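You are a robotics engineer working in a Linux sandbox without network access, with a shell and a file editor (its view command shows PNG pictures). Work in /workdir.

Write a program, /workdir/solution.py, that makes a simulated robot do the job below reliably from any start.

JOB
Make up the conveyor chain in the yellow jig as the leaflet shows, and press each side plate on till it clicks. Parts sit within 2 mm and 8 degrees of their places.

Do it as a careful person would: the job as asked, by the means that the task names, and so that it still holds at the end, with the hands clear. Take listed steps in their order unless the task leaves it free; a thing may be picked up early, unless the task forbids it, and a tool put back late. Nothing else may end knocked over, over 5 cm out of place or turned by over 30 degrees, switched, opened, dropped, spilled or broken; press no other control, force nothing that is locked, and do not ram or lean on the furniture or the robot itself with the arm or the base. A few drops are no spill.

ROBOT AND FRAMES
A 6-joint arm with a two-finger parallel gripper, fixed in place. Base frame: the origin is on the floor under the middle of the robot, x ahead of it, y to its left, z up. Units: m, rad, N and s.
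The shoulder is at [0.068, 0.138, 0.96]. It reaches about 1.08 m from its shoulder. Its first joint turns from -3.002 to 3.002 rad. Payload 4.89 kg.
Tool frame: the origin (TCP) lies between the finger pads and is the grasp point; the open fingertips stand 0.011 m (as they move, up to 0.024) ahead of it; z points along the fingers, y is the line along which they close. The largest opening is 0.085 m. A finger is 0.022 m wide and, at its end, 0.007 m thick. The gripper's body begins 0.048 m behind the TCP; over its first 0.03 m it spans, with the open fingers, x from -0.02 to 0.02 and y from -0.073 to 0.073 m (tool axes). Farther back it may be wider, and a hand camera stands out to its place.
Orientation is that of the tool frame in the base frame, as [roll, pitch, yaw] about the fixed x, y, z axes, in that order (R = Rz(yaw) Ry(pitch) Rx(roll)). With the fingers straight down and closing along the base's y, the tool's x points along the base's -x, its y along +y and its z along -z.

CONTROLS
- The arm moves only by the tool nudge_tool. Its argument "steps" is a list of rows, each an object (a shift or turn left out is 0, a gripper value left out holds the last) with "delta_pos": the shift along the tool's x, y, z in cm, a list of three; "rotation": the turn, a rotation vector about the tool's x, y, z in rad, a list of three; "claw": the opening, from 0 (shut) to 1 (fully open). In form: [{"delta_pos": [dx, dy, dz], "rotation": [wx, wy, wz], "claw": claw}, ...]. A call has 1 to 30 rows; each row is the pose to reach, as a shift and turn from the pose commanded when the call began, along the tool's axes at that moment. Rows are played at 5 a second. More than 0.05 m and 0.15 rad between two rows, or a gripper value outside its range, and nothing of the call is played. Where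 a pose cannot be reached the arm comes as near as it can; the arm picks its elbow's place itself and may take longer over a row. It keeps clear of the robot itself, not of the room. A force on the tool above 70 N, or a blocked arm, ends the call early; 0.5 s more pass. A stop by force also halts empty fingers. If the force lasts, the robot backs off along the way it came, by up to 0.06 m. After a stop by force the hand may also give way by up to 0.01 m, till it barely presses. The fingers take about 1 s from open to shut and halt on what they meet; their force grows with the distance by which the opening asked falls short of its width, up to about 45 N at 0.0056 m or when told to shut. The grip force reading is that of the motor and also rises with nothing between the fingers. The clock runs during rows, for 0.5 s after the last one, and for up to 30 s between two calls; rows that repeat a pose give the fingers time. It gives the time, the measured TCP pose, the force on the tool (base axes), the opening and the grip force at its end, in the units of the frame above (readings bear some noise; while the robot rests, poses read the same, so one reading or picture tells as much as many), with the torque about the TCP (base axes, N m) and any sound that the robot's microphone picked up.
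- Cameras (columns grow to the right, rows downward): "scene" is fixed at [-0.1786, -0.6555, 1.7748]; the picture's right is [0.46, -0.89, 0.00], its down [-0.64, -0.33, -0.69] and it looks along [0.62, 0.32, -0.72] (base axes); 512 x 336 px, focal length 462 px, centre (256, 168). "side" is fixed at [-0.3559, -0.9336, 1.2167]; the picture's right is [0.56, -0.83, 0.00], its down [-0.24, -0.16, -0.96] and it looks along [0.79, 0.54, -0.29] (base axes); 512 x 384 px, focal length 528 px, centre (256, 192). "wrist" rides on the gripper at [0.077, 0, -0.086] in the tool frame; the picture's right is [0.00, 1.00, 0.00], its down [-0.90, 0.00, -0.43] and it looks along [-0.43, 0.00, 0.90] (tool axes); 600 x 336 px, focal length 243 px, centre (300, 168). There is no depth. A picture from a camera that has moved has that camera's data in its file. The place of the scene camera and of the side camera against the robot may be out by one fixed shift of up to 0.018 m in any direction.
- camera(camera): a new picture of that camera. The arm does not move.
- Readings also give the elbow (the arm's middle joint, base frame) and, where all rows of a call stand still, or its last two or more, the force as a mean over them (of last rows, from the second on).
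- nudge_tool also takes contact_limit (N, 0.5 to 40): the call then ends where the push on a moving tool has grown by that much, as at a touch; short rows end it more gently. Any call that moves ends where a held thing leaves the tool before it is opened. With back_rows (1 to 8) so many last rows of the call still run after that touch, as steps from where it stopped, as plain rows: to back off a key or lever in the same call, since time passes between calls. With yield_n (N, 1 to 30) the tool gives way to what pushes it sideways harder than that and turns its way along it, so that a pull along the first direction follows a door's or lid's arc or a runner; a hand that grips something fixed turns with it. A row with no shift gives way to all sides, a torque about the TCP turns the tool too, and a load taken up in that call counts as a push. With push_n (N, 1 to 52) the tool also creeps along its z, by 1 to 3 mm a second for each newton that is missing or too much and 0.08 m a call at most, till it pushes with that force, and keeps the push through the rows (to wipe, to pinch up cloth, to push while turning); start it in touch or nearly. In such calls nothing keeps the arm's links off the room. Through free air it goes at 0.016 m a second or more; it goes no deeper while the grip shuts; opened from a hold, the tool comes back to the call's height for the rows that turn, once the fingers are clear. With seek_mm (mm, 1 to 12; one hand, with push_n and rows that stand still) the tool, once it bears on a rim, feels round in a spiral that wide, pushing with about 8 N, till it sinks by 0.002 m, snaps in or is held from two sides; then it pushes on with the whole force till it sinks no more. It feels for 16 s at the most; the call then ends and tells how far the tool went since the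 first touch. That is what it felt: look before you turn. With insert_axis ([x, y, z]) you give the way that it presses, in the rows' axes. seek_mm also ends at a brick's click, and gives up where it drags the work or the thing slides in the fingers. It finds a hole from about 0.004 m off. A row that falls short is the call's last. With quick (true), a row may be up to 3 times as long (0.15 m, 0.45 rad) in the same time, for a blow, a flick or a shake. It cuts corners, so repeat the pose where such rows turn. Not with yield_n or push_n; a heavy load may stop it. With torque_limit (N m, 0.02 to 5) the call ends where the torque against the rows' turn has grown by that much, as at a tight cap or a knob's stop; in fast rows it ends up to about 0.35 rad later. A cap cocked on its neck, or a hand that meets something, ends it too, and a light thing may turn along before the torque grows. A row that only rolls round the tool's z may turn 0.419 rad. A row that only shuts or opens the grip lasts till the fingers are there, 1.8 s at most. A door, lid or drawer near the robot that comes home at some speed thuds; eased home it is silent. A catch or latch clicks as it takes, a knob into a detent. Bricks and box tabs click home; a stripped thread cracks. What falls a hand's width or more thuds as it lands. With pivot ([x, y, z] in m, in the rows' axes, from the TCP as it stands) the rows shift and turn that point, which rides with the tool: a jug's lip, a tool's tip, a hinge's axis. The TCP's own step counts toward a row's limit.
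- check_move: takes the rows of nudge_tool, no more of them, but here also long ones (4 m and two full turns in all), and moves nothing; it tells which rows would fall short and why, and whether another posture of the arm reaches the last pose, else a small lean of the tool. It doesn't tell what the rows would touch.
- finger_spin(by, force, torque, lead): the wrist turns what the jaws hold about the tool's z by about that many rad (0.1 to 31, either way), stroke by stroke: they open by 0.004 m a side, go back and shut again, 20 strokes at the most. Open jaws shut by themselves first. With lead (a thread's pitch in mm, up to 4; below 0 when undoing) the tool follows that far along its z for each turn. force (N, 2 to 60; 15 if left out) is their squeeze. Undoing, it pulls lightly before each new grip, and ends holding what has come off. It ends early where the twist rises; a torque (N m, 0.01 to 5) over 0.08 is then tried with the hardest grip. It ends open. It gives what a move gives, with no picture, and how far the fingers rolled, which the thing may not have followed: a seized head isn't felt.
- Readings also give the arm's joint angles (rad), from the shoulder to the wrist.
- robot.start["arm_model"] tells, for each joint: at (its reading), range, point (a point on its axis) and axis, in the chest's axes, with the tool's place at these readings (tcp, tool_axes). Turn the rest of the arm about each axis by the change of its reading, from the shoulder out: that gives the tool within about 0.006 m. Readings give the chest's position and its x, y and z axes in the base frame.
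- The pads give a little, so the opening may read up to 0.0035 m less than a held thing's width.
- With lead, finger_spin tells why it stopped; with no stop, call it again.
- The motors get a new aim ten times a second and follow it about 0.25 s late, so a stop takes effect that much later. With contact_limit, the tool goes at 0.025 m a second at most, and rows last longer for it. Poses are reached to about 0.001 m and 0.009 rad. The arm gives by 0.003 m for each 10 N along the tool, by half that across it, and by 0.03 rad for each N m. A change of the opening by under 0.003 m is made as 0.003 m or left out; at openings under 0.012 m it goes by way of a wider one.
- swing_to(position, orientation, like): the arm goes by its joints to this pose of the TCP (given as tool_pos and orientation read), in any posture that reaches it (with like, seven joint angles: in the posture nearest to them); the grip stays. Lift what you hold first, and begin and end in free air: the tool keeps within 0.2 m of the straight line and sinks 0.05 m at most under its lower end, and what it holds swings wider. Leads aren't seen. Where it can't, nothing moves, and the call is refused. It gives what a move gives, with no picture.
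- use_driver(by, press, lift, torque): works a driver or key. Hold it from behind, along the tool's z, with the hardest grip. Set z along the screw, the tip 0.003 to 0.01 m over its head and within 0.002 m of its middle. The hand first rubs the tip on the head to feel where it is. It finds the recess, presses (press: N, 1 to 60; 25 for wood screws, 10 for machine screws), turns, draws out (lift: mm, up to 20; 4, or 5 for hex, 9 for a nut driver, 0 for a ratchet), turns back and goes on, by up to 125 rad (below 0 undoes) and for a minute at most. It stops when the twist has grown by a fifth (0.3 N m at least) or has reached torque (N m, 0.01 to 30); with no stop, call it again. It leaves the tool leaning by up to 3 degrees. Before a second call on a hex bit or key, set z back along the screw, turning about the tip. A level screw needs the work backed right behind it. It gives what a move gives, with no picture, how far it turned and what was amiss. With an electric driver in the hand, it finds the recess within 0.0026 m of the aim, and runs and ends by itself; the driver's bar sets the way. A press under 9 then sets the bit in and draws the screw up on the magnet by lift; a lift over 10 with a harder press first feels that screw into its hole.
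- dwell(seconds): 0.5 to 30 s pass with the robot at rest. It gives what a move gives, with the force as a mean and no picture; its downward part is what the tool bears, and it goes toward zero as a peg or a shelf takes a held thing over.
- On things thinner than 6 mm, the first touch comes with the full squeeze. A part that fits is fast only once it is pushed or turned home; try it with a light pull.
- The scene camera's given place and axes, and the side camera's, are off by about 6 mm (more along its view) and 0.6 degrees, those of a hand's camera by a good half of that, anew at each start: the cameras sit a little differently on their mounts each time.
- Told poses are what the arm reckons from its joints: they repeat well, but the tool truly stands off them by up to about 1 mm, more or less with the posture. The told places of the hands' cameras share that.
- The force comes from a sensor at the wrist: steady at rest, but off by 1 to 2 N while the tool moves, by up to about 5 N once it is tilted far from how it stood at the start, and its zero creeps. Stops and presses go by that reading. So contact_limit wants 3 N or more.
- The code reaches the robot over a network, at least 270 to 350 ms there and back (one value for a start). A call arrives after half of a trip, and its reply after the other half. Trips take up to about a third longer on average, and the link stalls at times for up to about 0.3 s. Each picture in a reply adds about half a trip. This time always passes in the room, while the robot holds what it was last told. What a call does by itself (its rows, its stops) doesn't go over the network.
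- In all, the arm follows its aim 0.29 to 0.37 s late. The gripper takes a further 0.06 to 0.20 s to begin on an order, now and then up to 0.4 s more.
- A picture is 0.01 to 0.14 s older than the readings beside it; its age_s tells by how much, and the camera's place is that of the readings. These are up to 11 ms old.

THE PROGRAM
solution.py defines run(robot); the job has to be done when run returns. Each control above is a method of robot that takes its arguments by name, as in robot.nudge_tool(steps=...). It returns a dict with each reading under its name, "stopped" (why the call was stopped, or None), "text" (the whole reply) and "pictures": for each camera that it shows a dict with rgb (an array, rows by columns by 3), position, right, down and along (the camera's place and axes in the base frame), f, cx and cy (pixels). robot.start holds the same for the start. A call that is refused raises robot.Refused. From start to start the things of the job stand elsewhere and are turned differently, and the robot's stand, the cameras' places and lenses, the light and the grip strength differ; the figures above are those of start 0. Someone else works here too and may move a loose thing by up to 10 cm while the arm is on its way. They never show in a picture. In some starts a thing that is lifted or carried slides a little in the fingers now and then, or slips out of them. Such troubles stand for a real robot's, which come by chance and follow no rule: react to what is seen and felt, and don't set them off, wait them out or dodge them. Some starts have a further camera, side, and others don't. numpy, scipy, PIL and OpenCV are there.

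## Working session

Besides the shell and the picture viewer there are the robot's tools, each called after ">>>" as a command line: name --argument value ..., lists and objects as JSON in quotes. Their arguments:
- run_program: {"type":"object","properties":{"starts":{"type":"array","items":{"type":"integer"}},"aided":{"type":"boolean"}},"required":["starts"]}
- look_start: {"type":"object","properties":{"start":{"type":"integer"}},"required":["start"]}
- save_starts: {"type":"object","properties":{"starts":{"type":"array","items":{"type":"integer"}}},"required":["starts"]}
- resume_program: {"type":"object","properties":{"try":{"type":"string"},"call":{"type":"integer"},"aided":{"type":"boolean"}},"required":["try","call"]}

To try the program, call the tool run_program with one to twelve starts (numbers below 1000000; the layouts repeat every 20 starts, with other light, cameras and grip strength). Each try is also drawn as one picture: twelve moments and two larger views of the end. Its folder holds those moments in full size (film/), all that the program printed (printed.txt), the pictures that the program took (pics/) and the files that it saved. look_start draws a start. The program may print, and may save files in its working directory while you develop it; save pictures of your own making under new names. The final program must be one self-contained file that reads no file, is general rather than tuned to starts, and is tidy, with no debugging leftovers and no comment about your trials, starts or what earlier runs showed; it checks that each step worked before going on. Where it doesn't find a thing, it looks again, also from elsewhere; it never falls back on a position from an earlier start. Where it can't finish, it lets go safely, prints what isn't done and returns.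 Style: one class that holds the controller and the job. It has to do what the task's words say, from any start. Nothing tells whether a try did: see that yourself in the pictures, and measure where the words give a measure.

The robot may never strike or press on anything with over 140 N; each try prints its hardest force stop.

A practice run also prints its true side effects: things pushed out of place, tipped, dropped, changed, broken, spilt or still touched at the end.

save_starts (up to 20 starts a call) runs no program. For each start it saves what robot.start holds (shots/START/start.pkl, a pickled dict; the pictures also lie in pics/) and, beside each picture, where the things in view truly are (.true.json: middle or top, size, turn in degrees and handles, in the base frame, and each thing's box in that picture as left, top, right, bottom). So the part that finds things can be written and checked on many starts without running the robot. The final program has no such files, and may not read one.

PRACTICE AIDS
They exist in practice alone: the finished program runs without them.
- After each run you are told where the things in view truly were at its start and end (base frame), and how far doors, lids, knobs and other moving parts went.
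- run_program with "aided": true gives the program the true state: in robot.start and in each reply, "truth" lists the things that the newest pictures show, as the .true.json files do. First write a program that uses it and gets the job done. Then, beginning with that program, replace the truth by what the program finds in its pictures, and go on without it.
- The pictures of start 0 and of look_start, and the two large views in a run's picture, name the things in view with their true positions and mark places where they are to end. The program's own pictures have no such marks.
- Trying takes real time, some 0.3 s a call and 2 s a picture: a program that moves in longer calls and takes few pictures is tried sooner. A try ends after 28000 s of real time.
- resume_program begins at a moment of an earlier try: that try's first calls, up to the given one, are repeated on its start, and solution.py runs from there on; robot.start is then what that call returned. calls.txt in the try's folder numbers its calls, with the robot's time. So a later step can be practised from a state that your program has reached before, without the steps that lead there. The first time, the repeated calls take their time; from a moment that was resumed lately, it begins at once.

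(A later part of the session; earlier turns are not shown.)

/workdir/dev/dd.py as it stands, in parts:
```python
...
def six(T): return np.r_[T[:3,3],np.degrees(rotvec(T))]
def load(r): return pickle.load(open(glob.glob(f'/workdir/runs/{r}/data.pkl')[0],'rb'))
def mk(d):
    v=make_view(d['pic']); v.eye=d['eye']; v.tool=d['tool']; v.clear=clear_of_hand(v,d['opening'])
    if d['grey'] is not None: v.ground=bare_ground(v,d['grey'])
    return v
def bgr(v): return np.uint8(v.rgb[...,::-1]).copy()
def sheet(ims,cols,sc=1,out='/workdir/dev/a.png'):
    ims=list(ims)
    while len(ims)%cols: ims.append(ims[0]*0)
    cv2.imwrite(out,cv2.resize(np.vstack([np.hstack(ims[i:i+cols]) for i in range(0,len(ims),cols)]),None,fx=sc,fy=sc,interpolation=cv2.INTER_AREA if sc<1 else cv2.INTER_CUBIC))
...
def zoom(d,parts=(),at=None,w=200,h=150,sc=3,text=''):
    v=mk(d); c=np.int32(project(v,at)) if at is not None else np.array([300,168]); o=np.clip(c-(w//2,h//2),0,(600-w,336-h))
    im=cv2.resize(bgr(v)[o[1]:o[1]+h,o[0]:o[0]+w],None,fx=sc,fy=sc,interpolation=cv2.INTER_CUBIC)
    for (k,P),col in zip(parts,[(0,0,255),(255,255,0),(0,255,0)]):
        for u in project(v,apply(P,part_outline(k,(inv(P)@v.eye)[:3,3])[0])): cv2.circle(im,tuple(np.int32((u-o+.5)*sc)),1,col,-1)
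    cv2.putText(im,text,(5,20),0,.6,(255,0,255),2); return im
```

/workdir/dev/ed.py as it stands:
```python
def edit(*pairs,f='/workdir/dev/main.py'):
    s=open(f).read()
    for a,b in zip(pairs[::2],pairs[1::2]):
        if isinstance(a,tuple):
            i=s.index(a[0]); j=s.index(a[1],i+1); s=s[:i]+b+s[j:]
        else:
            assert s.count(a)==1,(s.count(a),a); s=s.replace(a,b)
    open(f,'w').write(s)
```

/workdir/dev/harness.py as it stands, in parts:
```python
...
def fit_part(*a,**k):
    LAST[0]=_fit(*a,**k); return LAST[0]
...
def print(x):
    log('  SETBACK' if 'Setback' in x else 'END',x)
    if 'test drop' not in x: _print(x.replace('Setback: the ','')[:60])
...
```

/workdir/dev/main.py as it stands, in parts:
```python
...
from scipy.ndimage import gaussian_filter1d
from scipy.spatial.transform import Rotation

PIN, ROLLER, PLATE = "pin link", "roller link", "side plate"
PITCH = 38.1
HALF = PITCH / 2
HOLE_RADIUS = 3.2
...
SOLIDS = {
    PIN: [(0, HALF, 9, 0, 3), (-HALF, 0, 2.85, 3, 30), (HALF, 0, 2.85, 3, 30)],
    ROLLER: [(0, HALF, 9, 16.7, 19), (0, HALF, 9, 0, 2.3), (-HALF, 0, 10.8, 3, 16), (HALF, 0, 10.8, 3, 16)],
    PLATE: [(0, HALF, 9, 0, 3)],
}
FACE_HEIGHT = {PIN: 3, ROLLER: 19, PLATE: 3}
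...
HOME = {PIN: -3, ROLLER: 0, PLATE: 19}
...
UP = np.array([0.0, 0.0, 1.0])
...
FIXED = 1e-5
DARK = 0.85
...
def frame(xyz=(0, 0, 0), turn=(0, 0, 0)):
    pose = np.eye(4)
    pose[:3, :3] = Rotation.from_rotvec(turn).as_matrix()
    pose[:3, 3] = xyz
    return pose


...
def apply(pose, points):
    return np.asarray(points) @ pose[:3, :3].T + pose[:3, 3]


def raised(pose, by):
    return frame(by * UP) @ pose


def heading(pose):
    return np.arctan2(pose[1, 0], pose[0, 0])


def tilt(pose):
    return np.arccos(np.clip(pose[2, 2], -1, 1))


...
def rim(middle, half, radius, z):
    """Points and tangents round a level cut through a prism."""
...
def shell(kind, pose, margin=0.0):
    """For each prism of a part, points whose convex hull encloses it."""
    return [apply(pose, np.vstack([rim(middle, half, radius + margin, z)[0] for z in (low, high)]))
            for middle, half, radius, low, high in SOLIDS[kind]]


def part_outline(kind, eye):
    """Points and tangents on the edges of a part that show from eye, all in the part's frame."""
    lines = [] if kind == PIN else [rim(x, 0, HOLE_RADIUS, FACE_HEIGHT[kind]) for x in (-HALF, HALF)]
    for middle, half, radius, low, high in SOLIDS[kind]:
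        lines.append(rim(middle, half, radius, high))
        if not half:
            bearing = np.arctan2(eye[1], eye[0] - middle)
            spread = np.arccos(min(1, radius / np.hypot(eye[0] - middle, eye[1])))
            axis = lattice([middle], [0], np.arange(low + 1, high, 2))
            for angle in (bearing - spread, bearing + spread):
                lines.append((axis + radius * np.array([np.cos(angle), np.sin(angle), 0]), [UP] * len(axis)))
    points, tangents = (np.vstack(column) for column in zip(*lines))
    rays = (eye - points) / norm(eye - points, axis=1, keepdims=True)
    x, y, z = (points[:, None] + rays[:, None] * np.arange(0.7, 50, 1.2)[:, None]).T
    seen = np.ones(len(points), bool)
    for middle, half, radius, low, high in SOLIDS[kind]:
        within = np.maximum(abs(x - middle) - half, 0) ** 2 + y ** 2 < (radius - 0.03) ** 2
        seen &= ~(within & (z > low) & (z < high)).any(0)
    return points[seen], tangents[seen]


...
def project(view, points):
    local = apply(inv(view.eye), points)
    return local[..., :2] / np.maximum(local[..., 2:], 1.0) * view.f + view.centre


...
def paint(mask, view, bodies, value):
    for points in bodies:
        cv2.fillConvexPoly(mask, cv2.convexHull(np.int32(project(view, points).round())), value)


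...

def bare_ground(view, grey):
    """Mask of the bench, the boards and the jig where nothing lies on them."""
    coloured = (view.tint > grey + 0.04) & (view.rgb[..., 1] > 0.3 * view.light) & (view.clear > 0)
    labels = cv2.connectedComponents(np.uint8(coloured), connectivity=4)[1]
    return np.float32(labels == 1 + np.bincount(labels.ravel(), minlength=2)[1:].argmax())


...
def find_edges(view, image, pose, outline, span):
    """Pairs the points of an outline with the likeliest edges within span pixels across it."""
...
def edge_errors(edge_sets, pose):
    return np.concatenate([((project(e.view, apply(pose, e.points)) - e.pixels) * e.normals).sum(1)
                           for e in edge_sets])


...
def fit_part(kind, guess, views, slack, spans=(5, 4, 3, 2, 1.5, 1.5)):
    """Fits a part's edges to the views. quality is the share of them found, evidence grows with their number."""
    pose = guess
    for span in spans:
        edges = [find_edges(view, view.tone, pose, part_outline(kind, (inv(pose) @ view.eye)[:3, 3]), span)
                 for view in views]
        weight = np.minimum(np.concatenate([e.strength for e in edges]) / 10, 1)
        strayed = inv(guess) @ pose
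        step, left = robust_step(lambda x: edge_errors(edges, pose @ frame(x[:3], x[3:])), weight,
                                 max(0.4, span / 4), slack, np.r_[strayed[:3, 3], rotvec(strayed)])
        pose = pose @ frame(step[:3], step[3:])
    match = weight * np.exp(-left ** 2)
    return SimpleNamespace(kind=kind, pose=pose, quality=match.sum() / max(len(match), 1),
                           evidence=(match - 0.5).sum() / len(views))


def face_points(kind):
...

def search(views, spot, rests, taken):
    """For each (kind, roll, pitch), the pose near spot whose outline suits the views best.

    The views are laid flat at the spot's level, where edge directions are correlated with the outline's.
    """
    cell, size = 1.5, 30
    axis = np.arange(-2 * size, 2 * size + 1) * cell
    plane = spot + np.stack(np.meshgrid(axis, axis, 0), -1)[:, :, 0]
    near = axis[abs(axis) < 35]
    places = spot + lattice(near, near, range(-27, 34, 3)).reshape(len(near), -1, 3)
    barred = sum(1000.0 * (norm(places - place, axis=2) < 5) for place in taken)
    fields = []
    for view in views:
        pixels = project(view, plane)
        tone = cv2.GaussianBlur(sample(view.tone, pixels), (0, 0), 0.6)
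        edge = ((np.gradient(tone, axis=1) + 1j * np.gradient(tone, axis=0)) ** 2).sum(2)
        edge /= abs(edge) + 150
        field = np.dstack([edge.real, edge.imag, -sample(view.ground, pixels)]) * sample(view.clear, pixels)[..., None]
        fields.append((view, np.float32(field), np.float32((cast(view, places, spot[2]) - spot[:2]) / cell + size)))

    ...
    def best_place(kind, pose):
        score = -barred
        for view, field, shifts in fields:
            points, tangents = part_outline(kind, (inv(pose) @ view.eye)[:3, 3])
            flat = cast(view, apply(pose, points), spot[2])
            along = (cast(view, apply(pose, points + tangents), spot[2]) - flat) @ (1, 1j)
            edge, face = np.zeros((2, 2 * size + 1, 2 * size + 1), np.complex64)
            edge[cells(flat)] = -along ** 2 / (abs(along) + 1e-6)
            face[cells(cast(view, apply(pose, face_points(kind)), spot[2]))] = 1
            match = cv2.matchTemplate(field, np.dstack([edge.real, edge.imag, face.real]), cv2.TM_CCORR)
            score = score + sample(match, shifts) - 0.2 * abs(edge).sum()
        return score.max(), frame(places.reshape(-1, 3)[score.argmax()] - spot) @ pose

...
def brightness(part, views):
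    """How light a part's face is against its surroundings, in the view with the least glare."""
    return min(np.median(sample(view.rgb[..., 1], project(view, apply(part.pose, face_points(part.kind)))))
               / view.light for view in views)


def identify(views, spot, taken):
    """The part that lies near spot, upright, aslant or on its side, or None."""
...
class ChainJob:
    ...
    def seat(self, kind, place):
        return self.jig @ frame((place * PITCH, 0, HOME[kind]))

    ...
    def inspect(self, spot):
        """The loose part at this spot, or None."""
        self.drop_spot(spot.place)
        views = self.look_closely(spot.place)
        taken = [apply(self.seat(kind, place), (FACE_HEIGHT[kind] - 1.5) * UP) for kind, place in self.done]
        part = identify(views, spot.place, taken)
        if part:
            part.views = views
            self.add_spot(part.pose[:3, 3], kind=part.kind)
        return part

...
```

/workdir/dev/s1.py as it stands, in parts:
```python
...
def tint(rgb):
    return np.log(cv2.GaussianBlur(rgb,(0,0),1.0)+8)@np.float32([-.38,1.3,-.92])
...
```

```bash
cd /workdir/dev && python -c "
from dd import *
D=load('013_start42'); sheet([bgr(mk(D[i])) for i in (58,64,90,91,92,97)],2)
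" && sed 's/  */ /g' ../runs/013_start40/dbg.txt | cut -c1-175 | grep -n -v -e ' held ' -e 'insert True' | tail -62
```

```text
194: pick check 0.96 [-0.24 0.12 0.05] open 18.10
195: DROP 1.00
196: SETBACK Setback: test drop.
197: sits 293 True 0.86 [-0.21 0.44 0.4 0.77 0.28 0.87] TRUE sid d=[-0.12 0.88 -0.82] yaw1.0 tilt0
198: call 1453.80 {'contact_limit': 5} stopped in row 6: the force on None [0.4, 0.6, 0.5] 
199: call 1455.80 {'push_n': 15} None None [-2.0, 2.2, 14.8] 
200: call 1457.70 {'push_n': 30} None snap [-6.5, 4.2, 30.0] 
201:STEP side plate 0 1460.90
202: inspect 295 [248. 57.] side plate [ 249.9 55. 6.7 -0. 0. -179.9] q 0.92 ev 43.31 br 1.21 TRUE sid d=[-0.41 0.26 -0.26] yaw-0.0 tilt0
203: grasp cost 0.41 w 18 lean 0.00 bite 5 roll -1.43 stretch 604.40
204: pick check 0.93 [ 0.19 -0.17 0.01] open 18.10
205: DROP 0.66
206: SETBACK Setback: test drop.
207: sits 298 False 0.21 [-0.28 -0.9 1.57 -0.03 0.13 1.44] TRUE pin d=[ 0.75 0.21 -10.82] yaw-2.0 tilt0
208: inspect 300 [85. 19.] side plate [ 87. 21. 0.4 -0. 0. -172.3] q 0.91 ev 43.04 br 1.21 TRUE sid d=[-0.08 -0.46 -0.92] yaw0.4 tilt0
209: grasp cost 2.55 w 56 lean 0.00 bite 3 roll 0.04 stretch 597.54
210: call 1506.50 {'contact_limit': 5} stopped in row 11: the force o None [0.0, 0.8, 1.9] 
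211: pick check 0.88 [-0.01 -0.4 0.05] open 68.80
212: SETBACK Setback: something is in the fingers' way at the side plate.
213: sits 303 False 0.25 [-0.29 -0.82 1.63 0.05 -0.17 1.89] TRUE pin d=[ 0.75 0.21 -10.82] yaw-2.0 tilt0
214: inspect 305 [87. 21.] side plate [ 87.1 21.3 0.5 0. 0. -172.3] q 0.92 ev 43.45 br 1.19 TRUE sid d=[ 0.08 -0.17 -1.01] yaw0.4 tilt0
215: grasp cost 3.12 w 56 lean 20.00 bite -0.81 roll 0.03 stretch 695.92
216: pick check 0.98 [ 0.12 -0. 0.14] open 69.50
217: SETBACK Setback: the fingers missed the side plate.
218: short 1539.00 [-0.04 -1.6 5.75 0.1 -0. 0.28] []
219: sits 308 False 0.23 [-1.14 -0.99 1.61 0.04 -0.18 1.78] TRUE pin d=[ -0.66 0.21 -10.82] yaw-1.0 tilt0
220: inspect 310 [87. 21.] side plate [ 102.8 17.6 0.6 0. -0. -178.9] q 0.77 ev 27.92 br 1.16 TRUE sid d=[-0.46 -0.34 -0.16] yaw-0.1 tilt0
221: grasp cost 2.21 w 56 lean 0.00 bite 3 roll -0.06 stretch 589.84
222: call 1560.40 {'contact_limit': 5} stopped in row 10: the force o None [0.7, 0.9, 1.0] 
223: pick check 0.70 [ 0.21 -0.01 -0.02] open 69.20
224: SETBACK Setback: something is in the fingers' way at the side plate.
225: sits 313 False 0.22 [-0.53 -0.56 0.9 -0.06 0.02 2.6 ] TRUE pin d=[ -0.66 0.21 -10.82] yaw-1.0 tilt0
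226: inspect 315 [103. 18.] side plate [ 102.7 17.7 0.6 0. -0. -178.8] q 0.76 ev 26.58 br 1.08 TRUE sid d=[-0.59 -0.21 -0.09] yaw-0.1 tilt0
227: grasp cost 2.68 w 56 lean 20.00 bite -0.81 roll -0.05 stretch 686.64
228: pick check 0.86 [0.11 0.15 0.05] open 69.20
229: SETBACK Setback: the fingers missed the side plate.
230: short 1590.70 [ 1.36 -0.07 7.01 -0.23 -0.12 0.07] []
231: sits 318 False 0.22 [-0.09 -1.11 1.07 0.03 0.05 2. ] TRUE pin d=[ 0.05 -0.5 -10.82] yaw-1.0 tilt0
232: inspect 320 [103. 18.] side plate [ 93.5 17. 0.6 0. 0. -176.3] q 0.82 ev 33.03 br 1.12 TRUE sid d=[-0.59 -0.18 -0.08] yaw0.3 tilt0
233: grasp cost 3.39 w 56 lean 20.00 bite -0.81 roll -0.02 stretch 689.05
234: call 1612.10 {'contact_limit': 5} stopped in row 12: the force o None [0.9, 0.4, 2.1] 
235: pick check 0.90 [ 0.05 -0.07 -0.18] open 69.20
236: SETBACK Setback: something is in the fingers' way at the side plate.
237: sits 323 False 0.22 [-0.21 -0.75 1.05 -0.1 0.06 1.95] TRUE pin d=[ 0.05 -0.5 -10.82] yaw-1.0 tilt0
238: inspect 325 [94. 17.] side plate [ 93.4 17.3 0.4 0. -0. -176.4] q 0.81 ev 31.88 br 1.14 TRUE sid d=[-0.68 0.09 0.11] yaw0.5 tilt0
239: grasp cost 4.06 w 56 lean 40.00 bite -5.31 roll -0.02 stretch 786.40
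240: short 1634.50 [ 3.07 -0.29 0.77 -0.82 -1.5 0.89] []
241: short 1635.70 [ 2.57 -0.54 2.05 -0.56 -1.38 0.58] []
242: short 1636.80 [ 2.04 -0.52 1.47 -0.56 -1.5 0.58] []
243: short 1638.00 [ 2.08 -0.51 1.64 -0.56 -1.38 0.58] []
244: pick check 0.81 [-0. 0. 0.] open 69.20
245: SETBACK Setback: the arm stopped short.
246: short 1639.40 [ 1.22 -0.52 1.57 -0.56 -1.73 0.58] []
247: short 1640.60 [ 1.21 -0.44 1.69 -0.56 -1.73 0.58] []
248: short 1641.90 [ 2.3 -0.43 2.48 -0.56 -1.61 0.58] []
249: short 1643.00 [ 1.99 -0.57 2.87 -0.56 -1.5 0.58] []
250:END Stopped, as the arm stopped short. Not done: side plate at pitch 0, side plate at pitch 2.
251: short 1644.40 [-68.13 -0.46 85.54 -0.56 -1.67 0.58] []
252: short 1645.80 [-58.24 -0.56 76.73 -0.56 -1.78 0.58] []
253: short 1646.90 [-53.14 -1.2 72.27 -0.68 -1.9 0.58] []
254: short 1648.00 [-47.58 -1.48 67.53 -0.68 -1.9 0.58] []
255:END Could not withdraw: the arm stopped short.
```

View /workdir/dev/a.png

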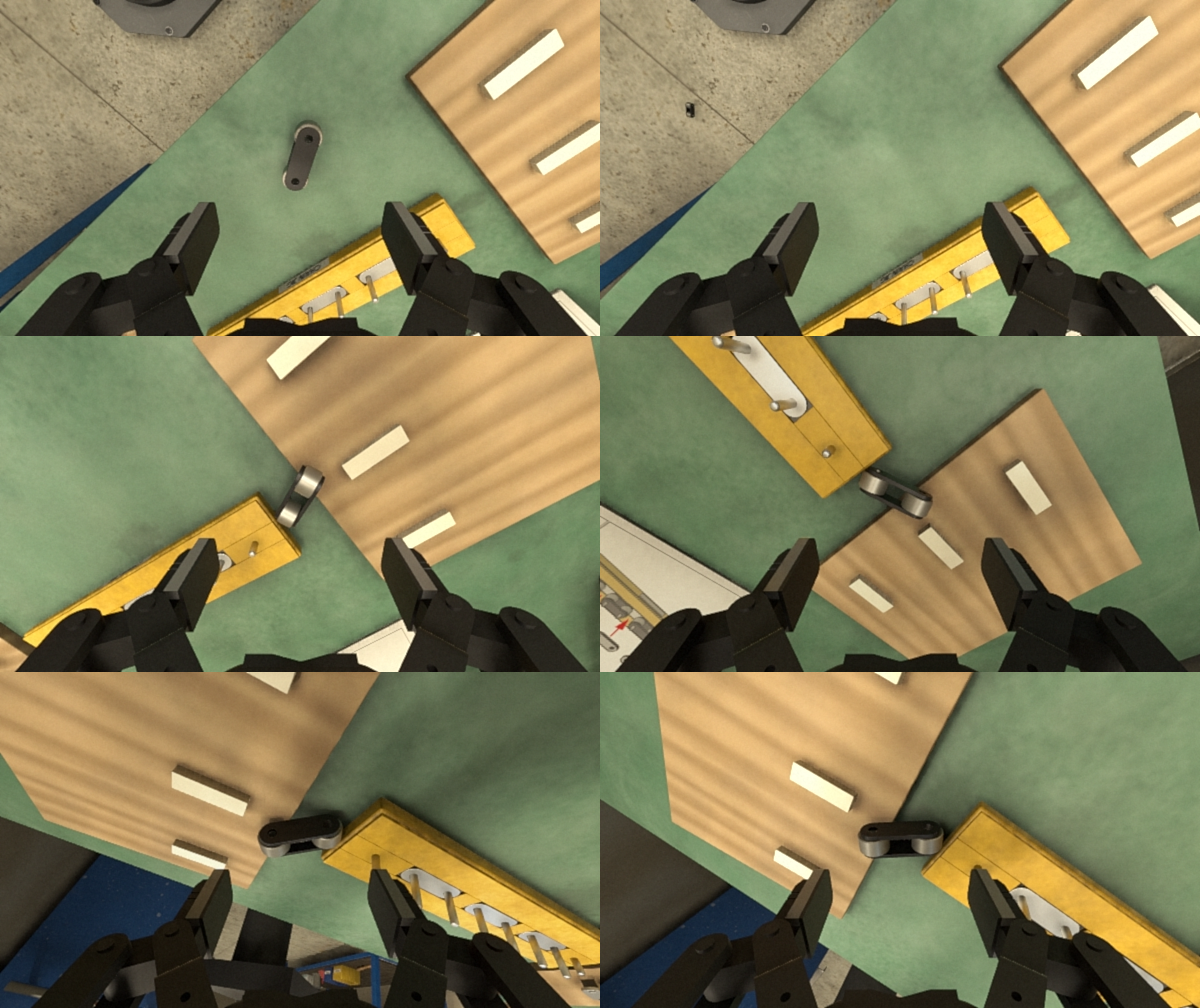

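```bash
cd /workdir/dev && cat > t1.py <<'E'
from dd import *
import time
D=load('013_start48'); V=[mk(D[24]),mk(D[25])]; t=time.time(); p=identify(V,D[25]['spot'],[]); print(p.kind,p.evidence,time.time()-t)
for k in SOLIDS:
    f=fit_part(k,p.pose@frame((3-FACE_HEIGHT[k])*UP),V,(5,5,5,.2,.2,.2)); print(k,f.evidence,f.quality,six(inv(p.pose)@f.pose))
    if k==PIN: g=f
sheet([zoom(D[i],[(PIN,g.pose)],g.pose[:3,3],w=140,h=110,sc=4) for i in (24,25)],2)
E
python t1.py; ls ../runs | tr '\n' ' '
```

```text
side plate 37.82152414121047 2.384610176086426
pin link 56.31554292276284 0.8704969929129135 [-0.03 -0.44 -0.79 -6.74  0.34 -0.06]
roller link 19.430460467096083 0.6041847746224991 [ -0.15  -3.14 -16.89  -9.03   0.43  -0.07]
side plate 38.02913370965151 0.8656647472081875 [-0.01 -0.08 -0.2  -0.83  0.07 -0.01]
002_start1 003_start2 004_start16 004_start17 004_start4 004_start7 005_start14 005_start16 005_start17 005_start4 006_start4 007_start3 008_start20 008_start21 008_start25 008_start27 008_start29 008_start30 008_start34 008_start35 009_start30 009_start37 010_start30 011_start34 011_start40 011_start41 011_start42 011_start43 011_start44 011_start46 011_start48 012_start40 012_start41 012_start42 012_start48 013_start40 013_start41 013_start42 013_start48 014_start105 014_start109 014_start111 
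```

View /workdir/dev/a.png

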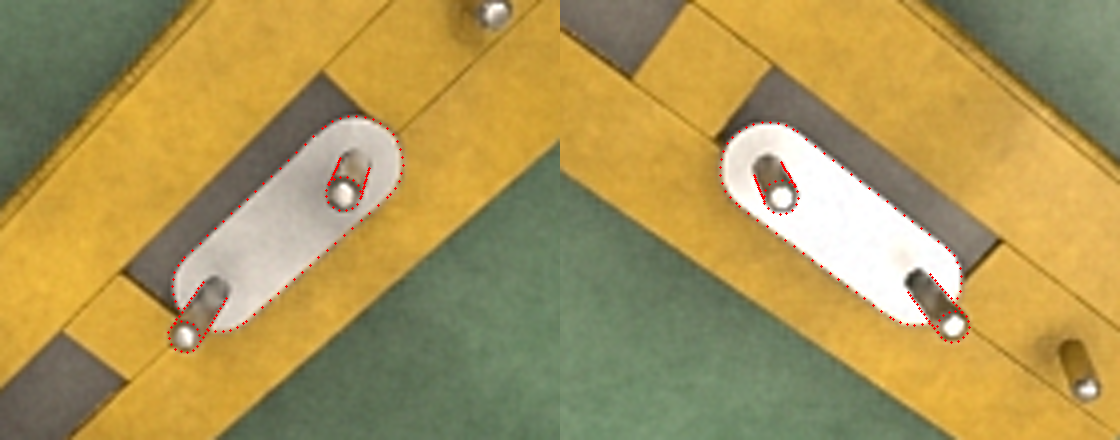

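```bash
cd /workdir/dev && cat > e1.py <<'E'
from ed import edit
edit(
('# Grips, the one for fitting','# The leaflet'),
'''# Grips, the one for fitting first: turn of the jaws, width, height of the pinch, fingers' depth past it.
ACROSS, ALONG, BY_FACES = (0, 0, 0), (0, 0, np.pi / 2), (np.pi / 2, 0, 0)
GRIPS = {
    PIN: [(ALONG, 44, 18, 8), (ACROSS, 18, 1.5, 3)],
    ROLLER: [(ACROSS, 18, 9.5, 8), (ALONG, 60, 9.5, 8)],
    PLATE: [(ACROSS, 18, 1.5, 5), (ALONG, 56, 1.5, 3)],
}
LAST_RESORT = {PIN: (BY_FACES, 3, 1.5, 3), ROLLER: (BY_FACES, 19, 9.5, 3), PLATE: (BY_FACES, 3, 1.5, 0)}

''',
'''CARRY_HEIGHT = 45
''','''CARRY_HEIGHT = 45
CARRY_LANE = 75
''',
('def identify(','# ---------------------------------------------------------------- the controller'),
'''def identify(views, spot, taken):
    """The part that lies near spot, or None. Parts with their faces at the taken places don't count."""
    def readings(found, pose):
        face_up = tilt(pose) < 1
        for kind in SOLIDS if face_up else [found]:  # every part has a face like the side plate's
            guess = pose @ frame((FACE_HEIGHT[found] - FACE_HEIGHT[kind]) * UP)
            fit = fit_part(kind, guess, views, (5, 5, 5, 0.2, 0.2, 0.2))
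            if tilt(pose) < 0.6 and (kind == ROLLER) != (brightness(fit, views) < DARK):
                fit.evidence -= 15
            if any(norm(apply(fit.pose, FACE_HEIGHT[kind] * UP) - place) < 4 for place in taken):
                fit.evidence = 0
            yield fit

    upright = [(PLATE, 0, 0)]
    toppled = [(PLATE, 0.45, 0), (PLATE, 0, 0.3), (ROLLER, 1.57, 0), (PIN, 1.78, 0)]
    propped = [(PLATE, 0.9, 0), (PLATE, 0, 0.6), (ROLLER, 1.1, 0), (PIN, 1.2, 0), (ROLLER, 1.57, 0.3), (PIN, 1.78, 0.3)]
    fits = []
    for rests in (upright, toppled, propped):
        rests = sorted({(kind, a * roll, b * pitch) for kind, roll, pitch in rests for a in (1, -1) for b in (1, -1)})
        for found, pose in search(views, spot, rests, taken):
            fits.extend(readings(found, pose))
        best = max(fits, key=lambda fit: fit.evidence)
        for shift in (-3, 0, 3):
            fits.extend(readings(best.kind, raised(best.pose, shift)))
        best = max(fits, key=lambda fit: fit.evidence)
        if best.evidence > 2 * LEAST_EVIDENCE:
            break
    if best.evidence < LEAST_EVIDENCE:
        return None
    if tilt(best.pose) < 0.1:
        level = frame(best.pose[:3, 3], heading(best.pose) * UP)
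        return fit_part(best.kind, level, views, (3, 3, 3, FIXED, FIXED, 0.1), (3, 2, 1.5, 1.5))
    return best


''',
'''PRESS_TRAVEL = 2.3
''','''LEAST_EVIDENCE = 15
PRESS_TRAVEL = 2.3
''')
E
python e1.py && cat > t2.py <<'E'
# identify on all saved inspections
from dd import *
import time,sys,multiprocessing as mp
cv2.setNumThreads(1)
MID={PIN:15.5,ROLLER:9.5,PLATE:1.5}
def one(r):
    D=load(r); out=[]; n=0; T0=time.time(); ev=[]
    for i,d in enumerate(D):
        if 'spot' not in d: continue
        V=[mk(D[i-1]),mk(d)]; taken=[apply(d['jig']@frame((p*PITCH,0,HOME[k])),FACE_HEIGHT[k]*UP) for k,p in d['done']]
        p=identify(V,d['spot'],taken); n+=1
        T=[t for t in d['truth'] if t['name'] in SOLIDS]
        if not p:
            t=min(T,key=lambda t:norm((np.array(t['centre'])*1000-d['spot'])[:2])) if T else None
            out.append(f"  {i} NONE near {t and (t['name'],apply(inv(d['jig']),np.array(t['centre'])*1000).round(),round(norm((np.array(t['centre'])*1000-d['spot'])[:2])),t['tilt'])}"); continue
        c=apply(p.pose,MID[p.kind]*UP); t=min(T,key=lambda t:norm(np.array(t['centre'])*1000-c)); e=np.array(t['centre'])*1000-c; ev.append(p.evidence)
        if t['name']!=p.kind or norm(e)>2.2 or p.evidence<27 or t['tilt']>20: out.append(f"  {i} {p.kind} true {t['name']} e={e} ev={p.evidence:.0f} tilt {np.degrees(tilt(p.pose)):.0f}/{t['tilt']}")
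    return f'{r} n={n} {(time.time()-T0)/n:.1f}s minev {min(ev):.0f}\n'+'\n'.join(out)
if __name__=='__main__':
    for s in mp.Pool(2).imap(one,sys.argv[1:]): print(s.rstrip())
E
OMP_NUM_THREADS=1 python t2.py 013_start4{0,1,2,8} 011_start{34,43,44,46}
```

```text
multiprocessing.pool.RemoteTraceback: 
"""
Traceback (most recent call last):
  File "/workdir/dev/t2.py", line 16, in one
    c=apply(p.pose,MID[p.kind]*UP); t=min(T,key=lambda t:norm(np.array(t['centre'])*1000-c)); e=np.array(t['centre'])*1000-c; ev.append(p.evidence)
                                      ~~~^^^^^^^^^^^^^^^^^^^^^^^^^^^^^^^^^^^^^^^^^^^^^^^^^^^
ValueError: min() iterable argument is empty
"""

The above exception was the direct cause of the following exception:

Traceback (most recent call last):
  File "/workdir/dev/t2.py", line 20, in <module>
    for s in mp.Pool(2).imap(one,sys.argv[1:]): print(s.rstrip())
             ~~~~~~~~~~~~~~~^^^^^^^^^^^^^^^^^^
ValueError: min() iterable argument is empty
```

```bash
cd /workdir/dev && sed -i "s/T=\[t for t in d\['truth'\] if t\['name'\] in SOLIDS\]/T=[t for t in d['truth']+D[i-1]['truth'] if t['name'] in SOLIDS] or [dict(name='?',centre=[0,0,0],tilt=0)]/" t2.py && OMP_NUM_THREADS=1 python t2.py 013_start4{0,1,2,8} 011_start{34,43,44,46}
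```

```text
013_start40 n=79 1.6s minev 22
  25 NONE near ('pin link', array([-228.,  -70.,   -0.]), 27, 103)
  36 NONE near ('pin link', array([-228.,  -70.,   -0.]), 10, 103)
  44 pin link true pin link e=[-0.11 -0.26 -0.44] ev=26 tilt 0/0
  61 NONE near ('pin link', array([-228.,  -70.,   -0.]), 49, 103)
  80 NONE near ('pin link', array([-228.,  -70.,   -0.]), 10, 103)
  88 NONE near ('pin link', array([-228.,  -70.,   -0.]), 53, 103)
  90 NONE near ('pin link', array([-228.,  -70.,   -0.]), 50, 103)
  109 NONE near ('pin link', array([-228.,  -70.,   -0.]), 9, 103)
  117 NONE near ('pin link', array([-228.,  -70.,   -0.]), 50, 103)
  119 NONE near ('pin link', array([-228.,  -70.,   -0.]), 49, 103)
  138 NONE near ('pin link', array([-228.,  -70.,   -0.]), 9, 103)
  146 NONE near ('pin link', array([-228.,  -70.,   -0.]), 49, 103)
  165 NONE near ('pin link', array([-228.,  -70.,   -0.]), 9, 103)
  173 side plate true pin link e=[-50.26  33.41 -24.18] ev=27 tilt 70/103
  181 NONE near ('roller link', array([-322., -156.,    4.]), 83, 0)
  200 side plate true pin link e=[-28.77  18.61 -52.27] ev=33 tilt 58/103
  214 roller link true roller link e=[-0.75 -0.49 -0.1 ] ev=31 tilt 91/90
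  217 roller link true roller link e=[ 0.04 -0.07  0.54] ev=52 tilt 0/180
  245 side plate true pin link e=[-0.54 -0.82  9.51] ev=22 tilt 36/0
  256 roller link true roller link e=[-0.68  0.39  1.18] ev=29 tilt 91/90
  270 NONE near ('roller link', array([549., -82.,  -7.]), 150, 90)
  281 roller link true roller link e=[-0.42 -0.8  -0.47] ev=29 tilt 96/90
  284 roller link true ? e=[-649.75  184.61 -749.1 ] ev=45 tilt 0/0
  315 side plate true side plate e=[-0.26 -0.57 -0.09] ev=27 tilt 0/0
013_start41 n=24 0.9s minev 17
  25 NONE near ('pin link', array([-263.,  -79.,   -0.]), 24, 103)
  39 side plate true pin link e=[-1.58 -0.26 18.36] ev=17 tilt 13/0
  67 roller link true roller link e=[0.46 1.44 0.25] ev=29 tilt 85/73
013_start42 n=23 2.1s minev 22
  64 side plate true pin link e=[ 72.17  46.43 -29.21] ev=22 tilt 51/0
  80 NONE near ('pin link', array([-75.,   0.,  12.]), 54, 0)
  91 roller link true roller link e=[ 0.69  0.76 -0.41] ev=27 tilt 93/98
  96 roller link true roller link e=[ 0.72  0.98 -0.23] ev=30 tilt 94/98
  101 roller link true roller link e=[ 0.82  1.17 -0.73] ev=31 tilt 93/98
  106 roller link true roller link e=[ 0.79  1.04 -0.78] ev=30 tilt 93/98
  111 roller link true roller link e=[ 0.9   1.04 -0.83] ev=28 tilt 93/98
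  116 roller link true roller link e=[ 0.94  1.11 -0.76] ev=31 tilt 93/98
  121 roller link true roller link e=[ 0.75  0.68 -0.18] ev=34 tilt 92/98
  126 roller link true roller link e=[ 0.93  1.14 -0.78] ev=29 tilt 94/98
  131 roller link true roller link e=[ 0.99  0.93 -0.46] ev=32 tilt 92/98
  136 roller link true roller link e=[ 0.82  1.14 -0.56] ev=31 tilt 93/98
013_start48 n=13 0.4s minev 42
011_start34 n=15 0.4s minev 30
  68 roller link true roller link e=[ 0.57 -1.11  1.89] ev=36 tilt 0/0
011_start43 n=13 0.4s minev 32
011_start44 n=18 1.4s minev 20
  41 side plate true pin link e=[42.35 24.97 -5.3 ] ev=34 tilt 53/0
  74 side plate true roller link e=[128.25 -94.81  12.94] ev=20 tilt 78/0
  76 NONE near ('roller link', array([-114.,    1.,   10.]), 164, 0)
  78 NONE near ('roller link', array([-114.,    1.,   10.]), 187, 0)
011_start46 n=13 0.4s minev 44
```

```bash
cd /workdir/dev && cat > t3.py <<'E'
from dd import *
ims=[]
for r,i in [('013_start40',36),('013_start41',25),('013_start40',245),('013_start41',39)]:
    D=load(r); d=D[i]; V=[mk(D[i-1]),mk(d)]; taken=[apply(d['jig']@frame((p*PITCH,0,HOME[k])),FACE_HEIGHT[k]*UP) for k,p in d['done']]
    p=identify(V,d['spot'],taken)
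    ims+=[zoom(D[j],[(p.kind,p.pose)] if p else [],d['spot'],w=150,h=130,sc=2,text=f'{r[-2:]} {j}') for j in (i-1,i)]
sheet(ims,4)
E
python t3.py
```

```text
(no output)
```

View /workdir/dev/a.png

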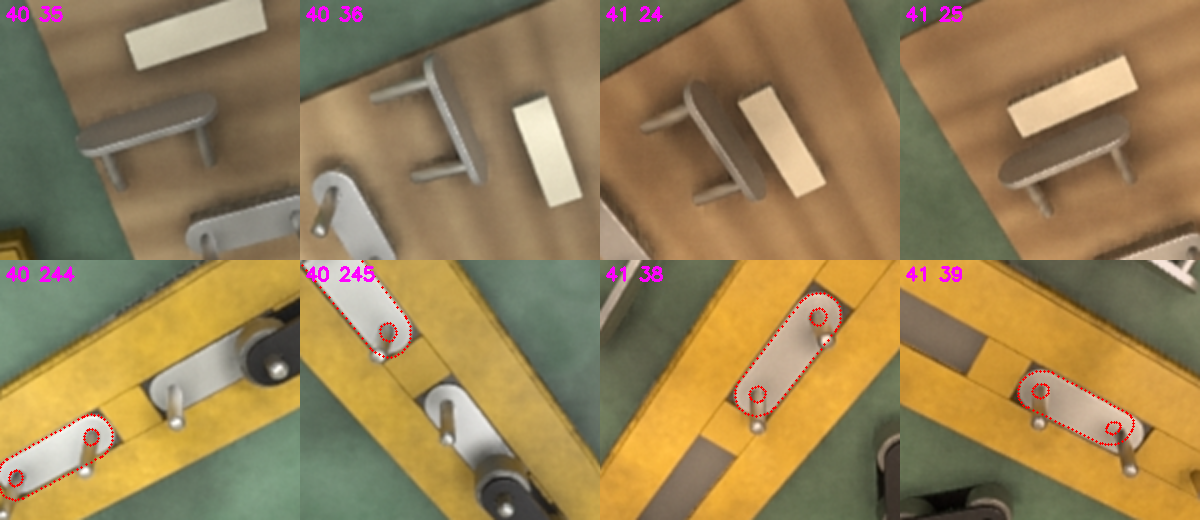

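```bash
cd /workdir/dev && cat > e2.py <<'E'
from ed import edit
edit(
'''    lines = [] if kind == PIN else [rim(x, 0, HOLE_RADIUS, FACE_HEIGHT[kind]) for x in (-HALF, HALF)]
    for middle, half, radius, low, high in SOLIDS[kind]:
        lines.append(rim(middle, half, radius, high))
''','''    from_above = eye[2] > 0.5 * norm(eye)
    near_face = FACE_HEIGHT[kind] if eye[2] > 0 else 0
    lines = [] if kind == PIN else [rim(x, 0, HOLE_RADIUS, near_face) for x in (-HALF, HALF)]
    for middle, half, radius, low, high in SOLIDS[kind]:
        lines += [rim(middle, half, radius, z) for z in ([high] if from_above else [high, low])]
''',
'''    match = weight * np.exp(-left ** 2)
    return SimpleNamespace(kind=kind, pose=pose, quality=match.sum() / max(len(match), 1),
                           evidence=(match - 0.5).sum() / len(views))
''','''    match = weight * np.exp(-left ** 2)
    crowding = np.concatenate([np.exp(-cdist(e.pixels, e.pixels) ** 2 / 2).sum(1) for e in edges])
    return SimpleNamespace(kind=kind, pose=pose, quality=match.sum() / max(len(match), 1),
                           evidence=((match - 0.5) / crowding).sum() / len(views))
''',
'from scipy.spatial.transform','from scipy.spatial.distance import cdist\nfrom scipy.spatial.transform',
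'def search(views, spot, rests, taken):','def search(views, spot, rests):',
'''    barred = sum(1000.0 * (norm(places - place, axis=2) < 5) for place in taken)
''','',
'score = -barred','score = 0',
('def identify(','    def readings'),'''def identify(views, spot):
    """The part that lies near spot, upright, on its side or propped against something, or None."""
''',
'''            if any(norm(apply(fit.pose, FACE_HEIGHT[kind] * UP) - place) < 4 for place in taken):
                fit.evidence = 0
''','',
'in search(views, spot, rests, taken)','in search(views, spot, rests)',
'''        taken = [apply(self.seat(kind, place), (FACE_HEIGHT[kind] - 1.5) * UP) for kind, place in self.done]
        part = identify(views, spot.place, taken)
''','''        for view, (kind, place) in product(views, self.done):
            ignore_edges(view, kind, self.seat(kind, place))
        part = identify(views, spot.place)
''',
'''def bare_ground(''','''def ignore_edges(view, kind, pose):
    """Masks the edges of a known part, so that they are not taken for another's."""
    points = part_outline(kind, (inv(pose) @ view.eye)[:3, 3])[0]
    for pixel in np.int32(project(view, apply(pose, points)).round()):
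        cv2.circle(view.clear, pixel.tolist(), 2, 0, -1)


def bare_ground(''')
edit("taken=[apply(d['jig']@frame((p*PITCH,0,HOME[k])),FACE_HEIGHT[k]*UP) for k,p in d['done']]","[ignore_edges(v,k,d['jig']@frame((p*PITCH,0,HOME[k]))) for k,p in d['done'] for v in V]","d['spot'],taken)","d['spot'])",f='t2.py')
E
python e2.py; cat > t3.py <<'E'
from dd import *
ims=[]
for r,i in [('013_start40',36),('013_start41',25),('013_start40',25),('013_start40',109)]:
    D=load(r); d=D[i]; V=[mk(D[i-1]),mk(d)]
    t=[t for t in d['truth'] if t.get('tilt',0)>90][0]; c=np.array(t['centre'])*1000
    F=[fit_part(PIN,frame(c,np.radians(t['yaw'])*UP)@frame(turn=(s*1.79,0,0))@frame(-15.5*UP),V,(5,5,5,.2,.2,.2)) for s in (1,-1)]
    p=max(F,key=lambda f:f.evidence); print(p.evidence,p.quality,apply(p.pose,15.5*UP)-c)
    S=list(search(V,d['spot'],[(PIN,1.78,0),(PIN,-1.78,0)])); print([apply(P,15.5*UP)-c for k,P in S])
    ims+=[zoom(D[j],[(p.kind,p.pose)],c,w=100,h=100,sc=3,text=f'{r[-2:]} {j}') for j in (i-1,i)]
sheet(ims,4)
E
python t3.py
```

```text
6.191633607399911 0.5393370443305704 [0.46 0.68 1.16]
[array([-1.63, -1.61,  5.91]), array([-26.4 ,   6.49,  -0.09])]
12.595188078746691 0.5973075332388117 [0.84 0.5  0.52]
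[array([ 2.23, -0.3 ,  2.92]), array([-19.54, -12.89,   2.92])]
10.242227848683621 0.5621295141644133 [0.17 0.39 1.23]
[array([-1.63, -1.26,  5.91]), array([-24.91,   9.84,   5.91])]
7.508073068039117 0.5526615026009469 [ 0.57  0.24 -0.35]
[array([-1.5 , -1.32,  5.91]), array([-26.28,   6.78,  -0.09])]
```

View /workdir/dev/a.png

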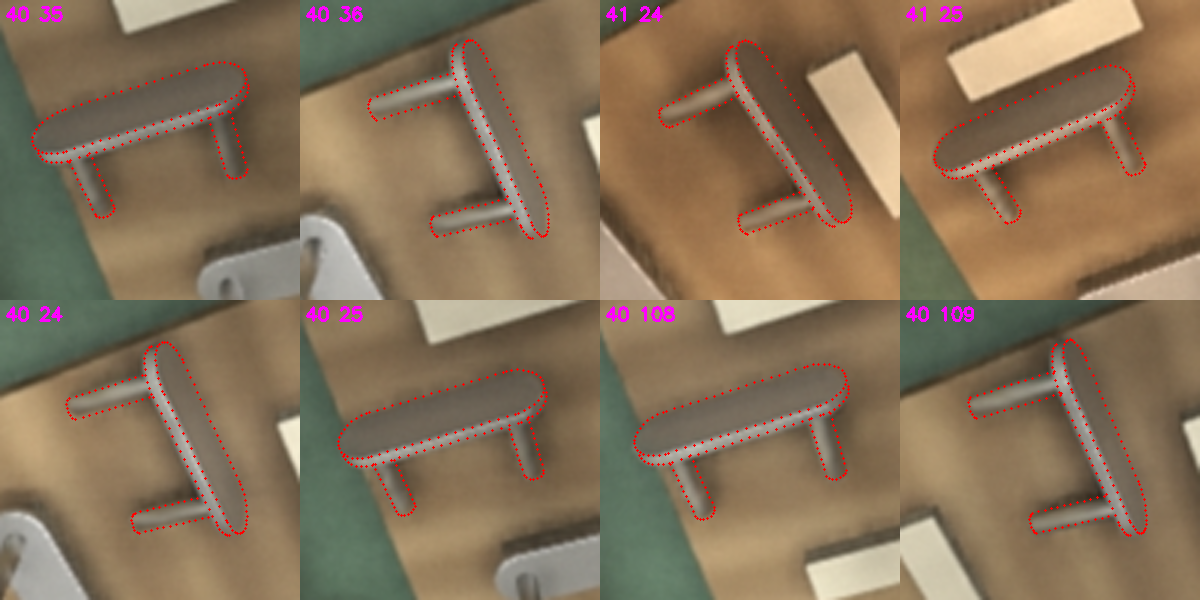

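```bash
cd /workdir/dev && cat > t4.py <<'E'
from dd import *
import main,time,sys,multiprocessing as mp
cv2.setNumThreads(1)
MID={PIN:15.5,ROLLER:9.5,PLATE:1.5}
main.LEAST_EVIDENCE=1000
ALL=[]; _f=main.fit_part
def spy(*a,**k):
    r=_f(*a,**k); r.raw=r.evidence; ALL.append(r); return r
main.fit_part=spy
def one(r):
    D=load(r); out=[]; last=[]
    for i,d in enumerate(D):
        if 'spot' not in d: continue
        if sum(norm(d['spot']-l)<4 for l in last)>=2: continue
        last.append(d['spot'])
        V=[mk(D[i-1]),mk(d)]; [ignore_edges(v,k,d['jig']@frame((p*PITCH,0,HOME[k]))) for k,p in d['done'] for v in V]
        ALL.clear(); identify(V,d['spot']); T=[t for t in d['truth']+D[i-1]['truth'] if t['name'] in SOLIDS]; rows=[]
        for p in ALL:
            c=apply(p.pose,MID[p.kind]*UP); err=min([norm(np.array(t['centre'])*1000-c) for t in T if t['name']==p.kind]+[99])
            E=[find_edges(v,v.tone,p.pose,part_outline(p.kind,(inv(p.pose)@v.eye)[:3,3]),1.5) for v in V]
            g=[];tt=[]
            for v in V:
                m=np.zeros_like(v.clear); paint(m,v,shell(p.kind,p.pose,-.7),1); m=(m*v.clear)>0; g.append(v.ground[m].mean() if m.any() else 1); tt.append(np.median(v.tint[m])-d['grey'] if m.any() else 1)
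            rows.append(dict(kind=p.kind,pose=p.pose,err=err,pen=p.raw-p.evidence,s=np.concatenate([e.strength for e in E]),left=edge_errors(E,p.pose),cr=np.concatenate([np.exp(-cdist(e.pixels,e.pixels)**2/2).sum(1) for e in E]),g=g,tt=tt))
        out.append((r,i,rows))
    return out
if __name__=='__main__':
    pickle.dump(sum(mp.Pool(2).map(one,sys.argv[1:],1),[]),open('fits.pkl','wb'))
E
time OMP_NUM_THREADS=1 python t4.py 013_start4{0,1,2,8} 011_start{34,43,44,46}
```

```text
real	6m47.487s
user	13m28.590s
sys	0m0.817s
```

```bash
cd /workdir/dev && cat > t5.py <<'E'
from dd import *
F=pickle.load(open('fits.pkl','rb')); print(len(F))
def sc(f,full,base,gw):
    m=np.minimum(f['s']/full,1)*np.exp(-f['left']**2); return ((m-base)/f['cr']).sum()/2-f['pen']-gw*np.mean(f['g'])
def ev(*a,verbose=False):
    T=[];B=[];W=0
    for r,i,rows in F:
        s=np.array([sc(f,*a) for f in rows]); e=np.array([f['err'] for f in rows])
        t=s[e<4].max() if (e<2.5).any() else None; j=np.where(e>6,s,-99).argmax()
        if t is not None: T.append((round(t,1),r[-2:],i)); W+=s[j]>t; 
        if t is None or s[j]>t: B.append((round(s[j],1),r[-2:],i,rows[j]['kind'][:3],round(np.degrees(tilt(rows[j]['pose']))),t and round(t)))
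    T.sort(); B.sort(key=lambda b:-b[0]); print(a,'wrong',W,'true',[float(t[0]) for t in T[:9]],'false',[float(b[0]) for b in B[:5]])
    if verbose: print([(float(a),b,c) for a,b,c in T[:22]]); print([(float(b[0]),*b[1:]) for b in B[:8]])
if __name__=='__main__':
  for full,base in [(10,.5),(10,.4),(6,.5),(6,.4),(4,.5)]:
    for gw in (0,20,40): ev(full,base,gw)
E
python t5.py
```

```text
141
(10, 0.5, 0) wrong 1 true [0.0, 3.3, 5.0, 6.5, 12.7, 12.8, 17.3, 19.2, 19.7] false [23.1, 19.7, 16.9, 8.0, 6.4]
(10, 0.5, 20) wrong 1 true [-5.2, -2.9, -1.7, -1.3, 3.5, 8.7, 11.5, 15.3, 17.5] false [3.1, 1.5, -0.1, -3.1, -4.7]
(10, 0.5, 40) wrong 1 true [-13.8, -10.8, -9.9, -5.6, -2.6, 4.5, 5.7, 10.9, 13.5] false [0.7, -6.4, -6.7, -13.3, -21.7]
(10, 0.4, 0) wrong 1 true [0.0, 15.6, 17.4, 19.0, 23.6, 24.6, 25.4, 26.1, 26.2] false [29.6, 25.7, 22.5, 15.2, 13.5]
(10, 0.4, 20) wrong 1 true [-1.3, 7.1, 9.4, 10.8, 15.5, 19.4, 23.7, 23.8, 24.5] false [9.6, 7.3, 2.5, 2.4, -2.9]
(10, 0.4, 40) wrong 1 true [-2.6, -1.4, 1.5, 2.6, 6.4, 15.3, 17.9, 22.1, 22.8] false [1.6, 1.0, -4.6, -6.3, -14.7]
(6, 0.5, 0) wrong 1 true [0.0, 12.2, 14.8, 15.1, 16.8, 19.2, 20.5, 20.5, 22.0] false [23.2, 21.4, 17.3, 8.8, 7.5]
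(6, 0.5, 20) wrong 1 true [-1.3, 3.7, 7.2, 8.7, 10.6, 12.9, 16.3, 17.5, 18.8] false [3.2, 1.8, 1.4, -2.7, -3.8]
(6, 0.5, 40) wrong 1 true [-4.8, -2.6, -0.7, 0.5, 3.8, 6.5, 10.5, 15.2, 15.8] false [1.0, -5.7, -6.3, -13.1, -20.8]
(6, 0.4, 0) wrong 1 true [0.0, 24.5, 25.4, 25.5, 26.1, 26.2, 27.4, 29.4, 33.9] false [29.6, 28.7, 22.9, 16.0, 14.8]
(6, 0.4, 20) wrong 1 true [-1.3, 16.0, 19.5, 21.2, 21.4, 23.7, 24.5, 24.6, 24.8] false [9.6, 8.7, 2.9, 2.8, -1.9]
(6, 0.4, 40) wrong 1 true [-2.6, 7.5, 11.6, 13.0, 15.7, 17.2, 22.1, 22.7, 22.8] false [2.0, 1.1, -3.8, -6.2, -13.8]
(4, 0.5, 0) wrong 1 true [0.0, 16.0, 16.7, 19.2, 20.5, 20.5, 20.6, 22.5, 23.8] false [23.2, 22.6, 17.4, 9.5, 8.6]
(4, 0.5, 20) wrong 1 true [-1.3, 8.2, 11.9, 12.7, 14.4, 16.7, 17.5, 18.0, 18.8] false [3.2, 2.6, 1.9, -2.6, -3.3]
(4, 0.5, 40) wrong 1 true [-2.6, -0.3, 4.8, 6.2, 7.6, 7.7, 12.2, 15.8, 15.8] false [1.1, -5.2, -6.1, -13.1, -20.4]
```

```bash
cd /workdir/dev && sed -i "s/gw\*np.mean(f\['g'\])/gw*np.mean(f['g'])**2/" t5.py && python -c "
from t5 import *
ev(6,.4,25,verbose=True); ev(5,.4,25); ev(6,.4,30)
for r,i,rows in F:
    s=np.array([sc(f,6,.4,25) for f in rows]); e=np.array([f['err'] for f in rows])
    # first-stage decisions
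    j=s[:12].argmax()
    if e[j]>4 and s[j]>5: print('stage1 false',r,i,round(s[j]),rows[j]['kind'],round(s.max()))
    if (e<2.5).any():
        m=s[e<4].max()-np.where(e>6,s,-99).max()
        if m<9: print('margin',r,i,round(m),round(s.max()),rows[s.argmax()]['kind'],rows[np.where(e>6,s,-99).argmax()]['kind'])
"
```

```text
141
(6, 0.4, 25) wrong 1 true [-0.1, 20.0, 23.5, 24.5, 25.2, 25.2, 26.0, 26.0, 28.7] false [11.2, 4.7, 3.5, -0.3, -2.1]
[(-0.1, '40', 245), (20.0, '40', 25), (23.5, '40', 80), (24.5, '40', 200), (25.2, '40', 36), (25.2, '40', 315), (26.0, '40', 320), (26.0, '40', 325), (28.7, '41', 25), (32.2, '41', 67), (33.7, '44', 53), (34.4, '40', 300), (34.6, '41', 86), (34.9, '41', 81), (35.1, '40', 203), (35.4, '40', 305), (36.7, '40', 168), (37.2, '40', 98), (37.4, '41', 28), (37.9, '40', 49), (38.2, '43', 17), (38.4, '41', 56)]
[(11.2, '40', 173, 'sid', 15, None), (4.7, '41', 39, 'rol', 20, None), (3.5, '40', 245, 'sid', 2, 0), (-0.3, '42', 80, 'sid', 6, None), (-2.1, '44', 41, 'sid', 56, None), (-2.7, '40', 61, 'sid', 57, None), (-8.3, '44', 78, 'sid', 25, None), (-8.6, '44', 76, 'sid', 23, None)]
(5, 0.4, 25) wrong 1 true [-0.1, 22.6, 25.1, 25.2, 26.0, 26.0, 26.4, 28.1, 30.6] false [11.2, 4.8, 3.6, 0.1, -2.0]
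(6, 0.4, 30) wrong 1 true [-0.1, 19.1, 22.7, 24.2, 24.3, 25.2, 25.9, 26.0, 27.7] false [10.7, 4.1, 3.5, -0.3, -3.3]
margin 013_start40 20 8 42 pin link side plate
margin 013_start40 38 7 40 pin link side plate
margin 013_start40 44 7 39 pin link side plate
margin 013_start40 49 9 38 pin link side plate
margin 013_start40 168 5 37 pin link side plate
margin 013_start40 203 5 35 pin link side plate
stage1 false 013_start40 214 18 roller link 55
margin 013_start40 245 -4 4 side plate side plate
stage1 false 013_start40 256 6 roller link 50
margin 013_start40 325 8 26 side plate side plate
margin 013_start41 28 3 37 pin link side plate
margin 013_start41 56 6 38 pin link side plate
margin 013_start42 20 7 41 pin link side plate
margin 013_start42 31 9 42 pin link side plate
margin 013_start42 53 7 40 pin link side plate
stage1 false 013_start42 96 6 roller link 46
margin 013_start48 25 5 44 pin link side plate
margin 013_start48 44 7 40 pin link side plate
margin 013_start48 61 6 39 pin link side plate
margin 013_start48 83 7 42 pin link side plate
margin 011_start34 17 9 42 pin link side plate
margin 011_start34 22 8 41 pin link side plate
margin 011_start43 17 7 38 pin link side plate
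margin 011_start43 22 8 42 pin link side plate
margin 011_start43 33 7 42 pin link side plate
margin 011_start44 17 7 40 pin link side plate
margin 011_start46 22 9 45 pin link side plate
```

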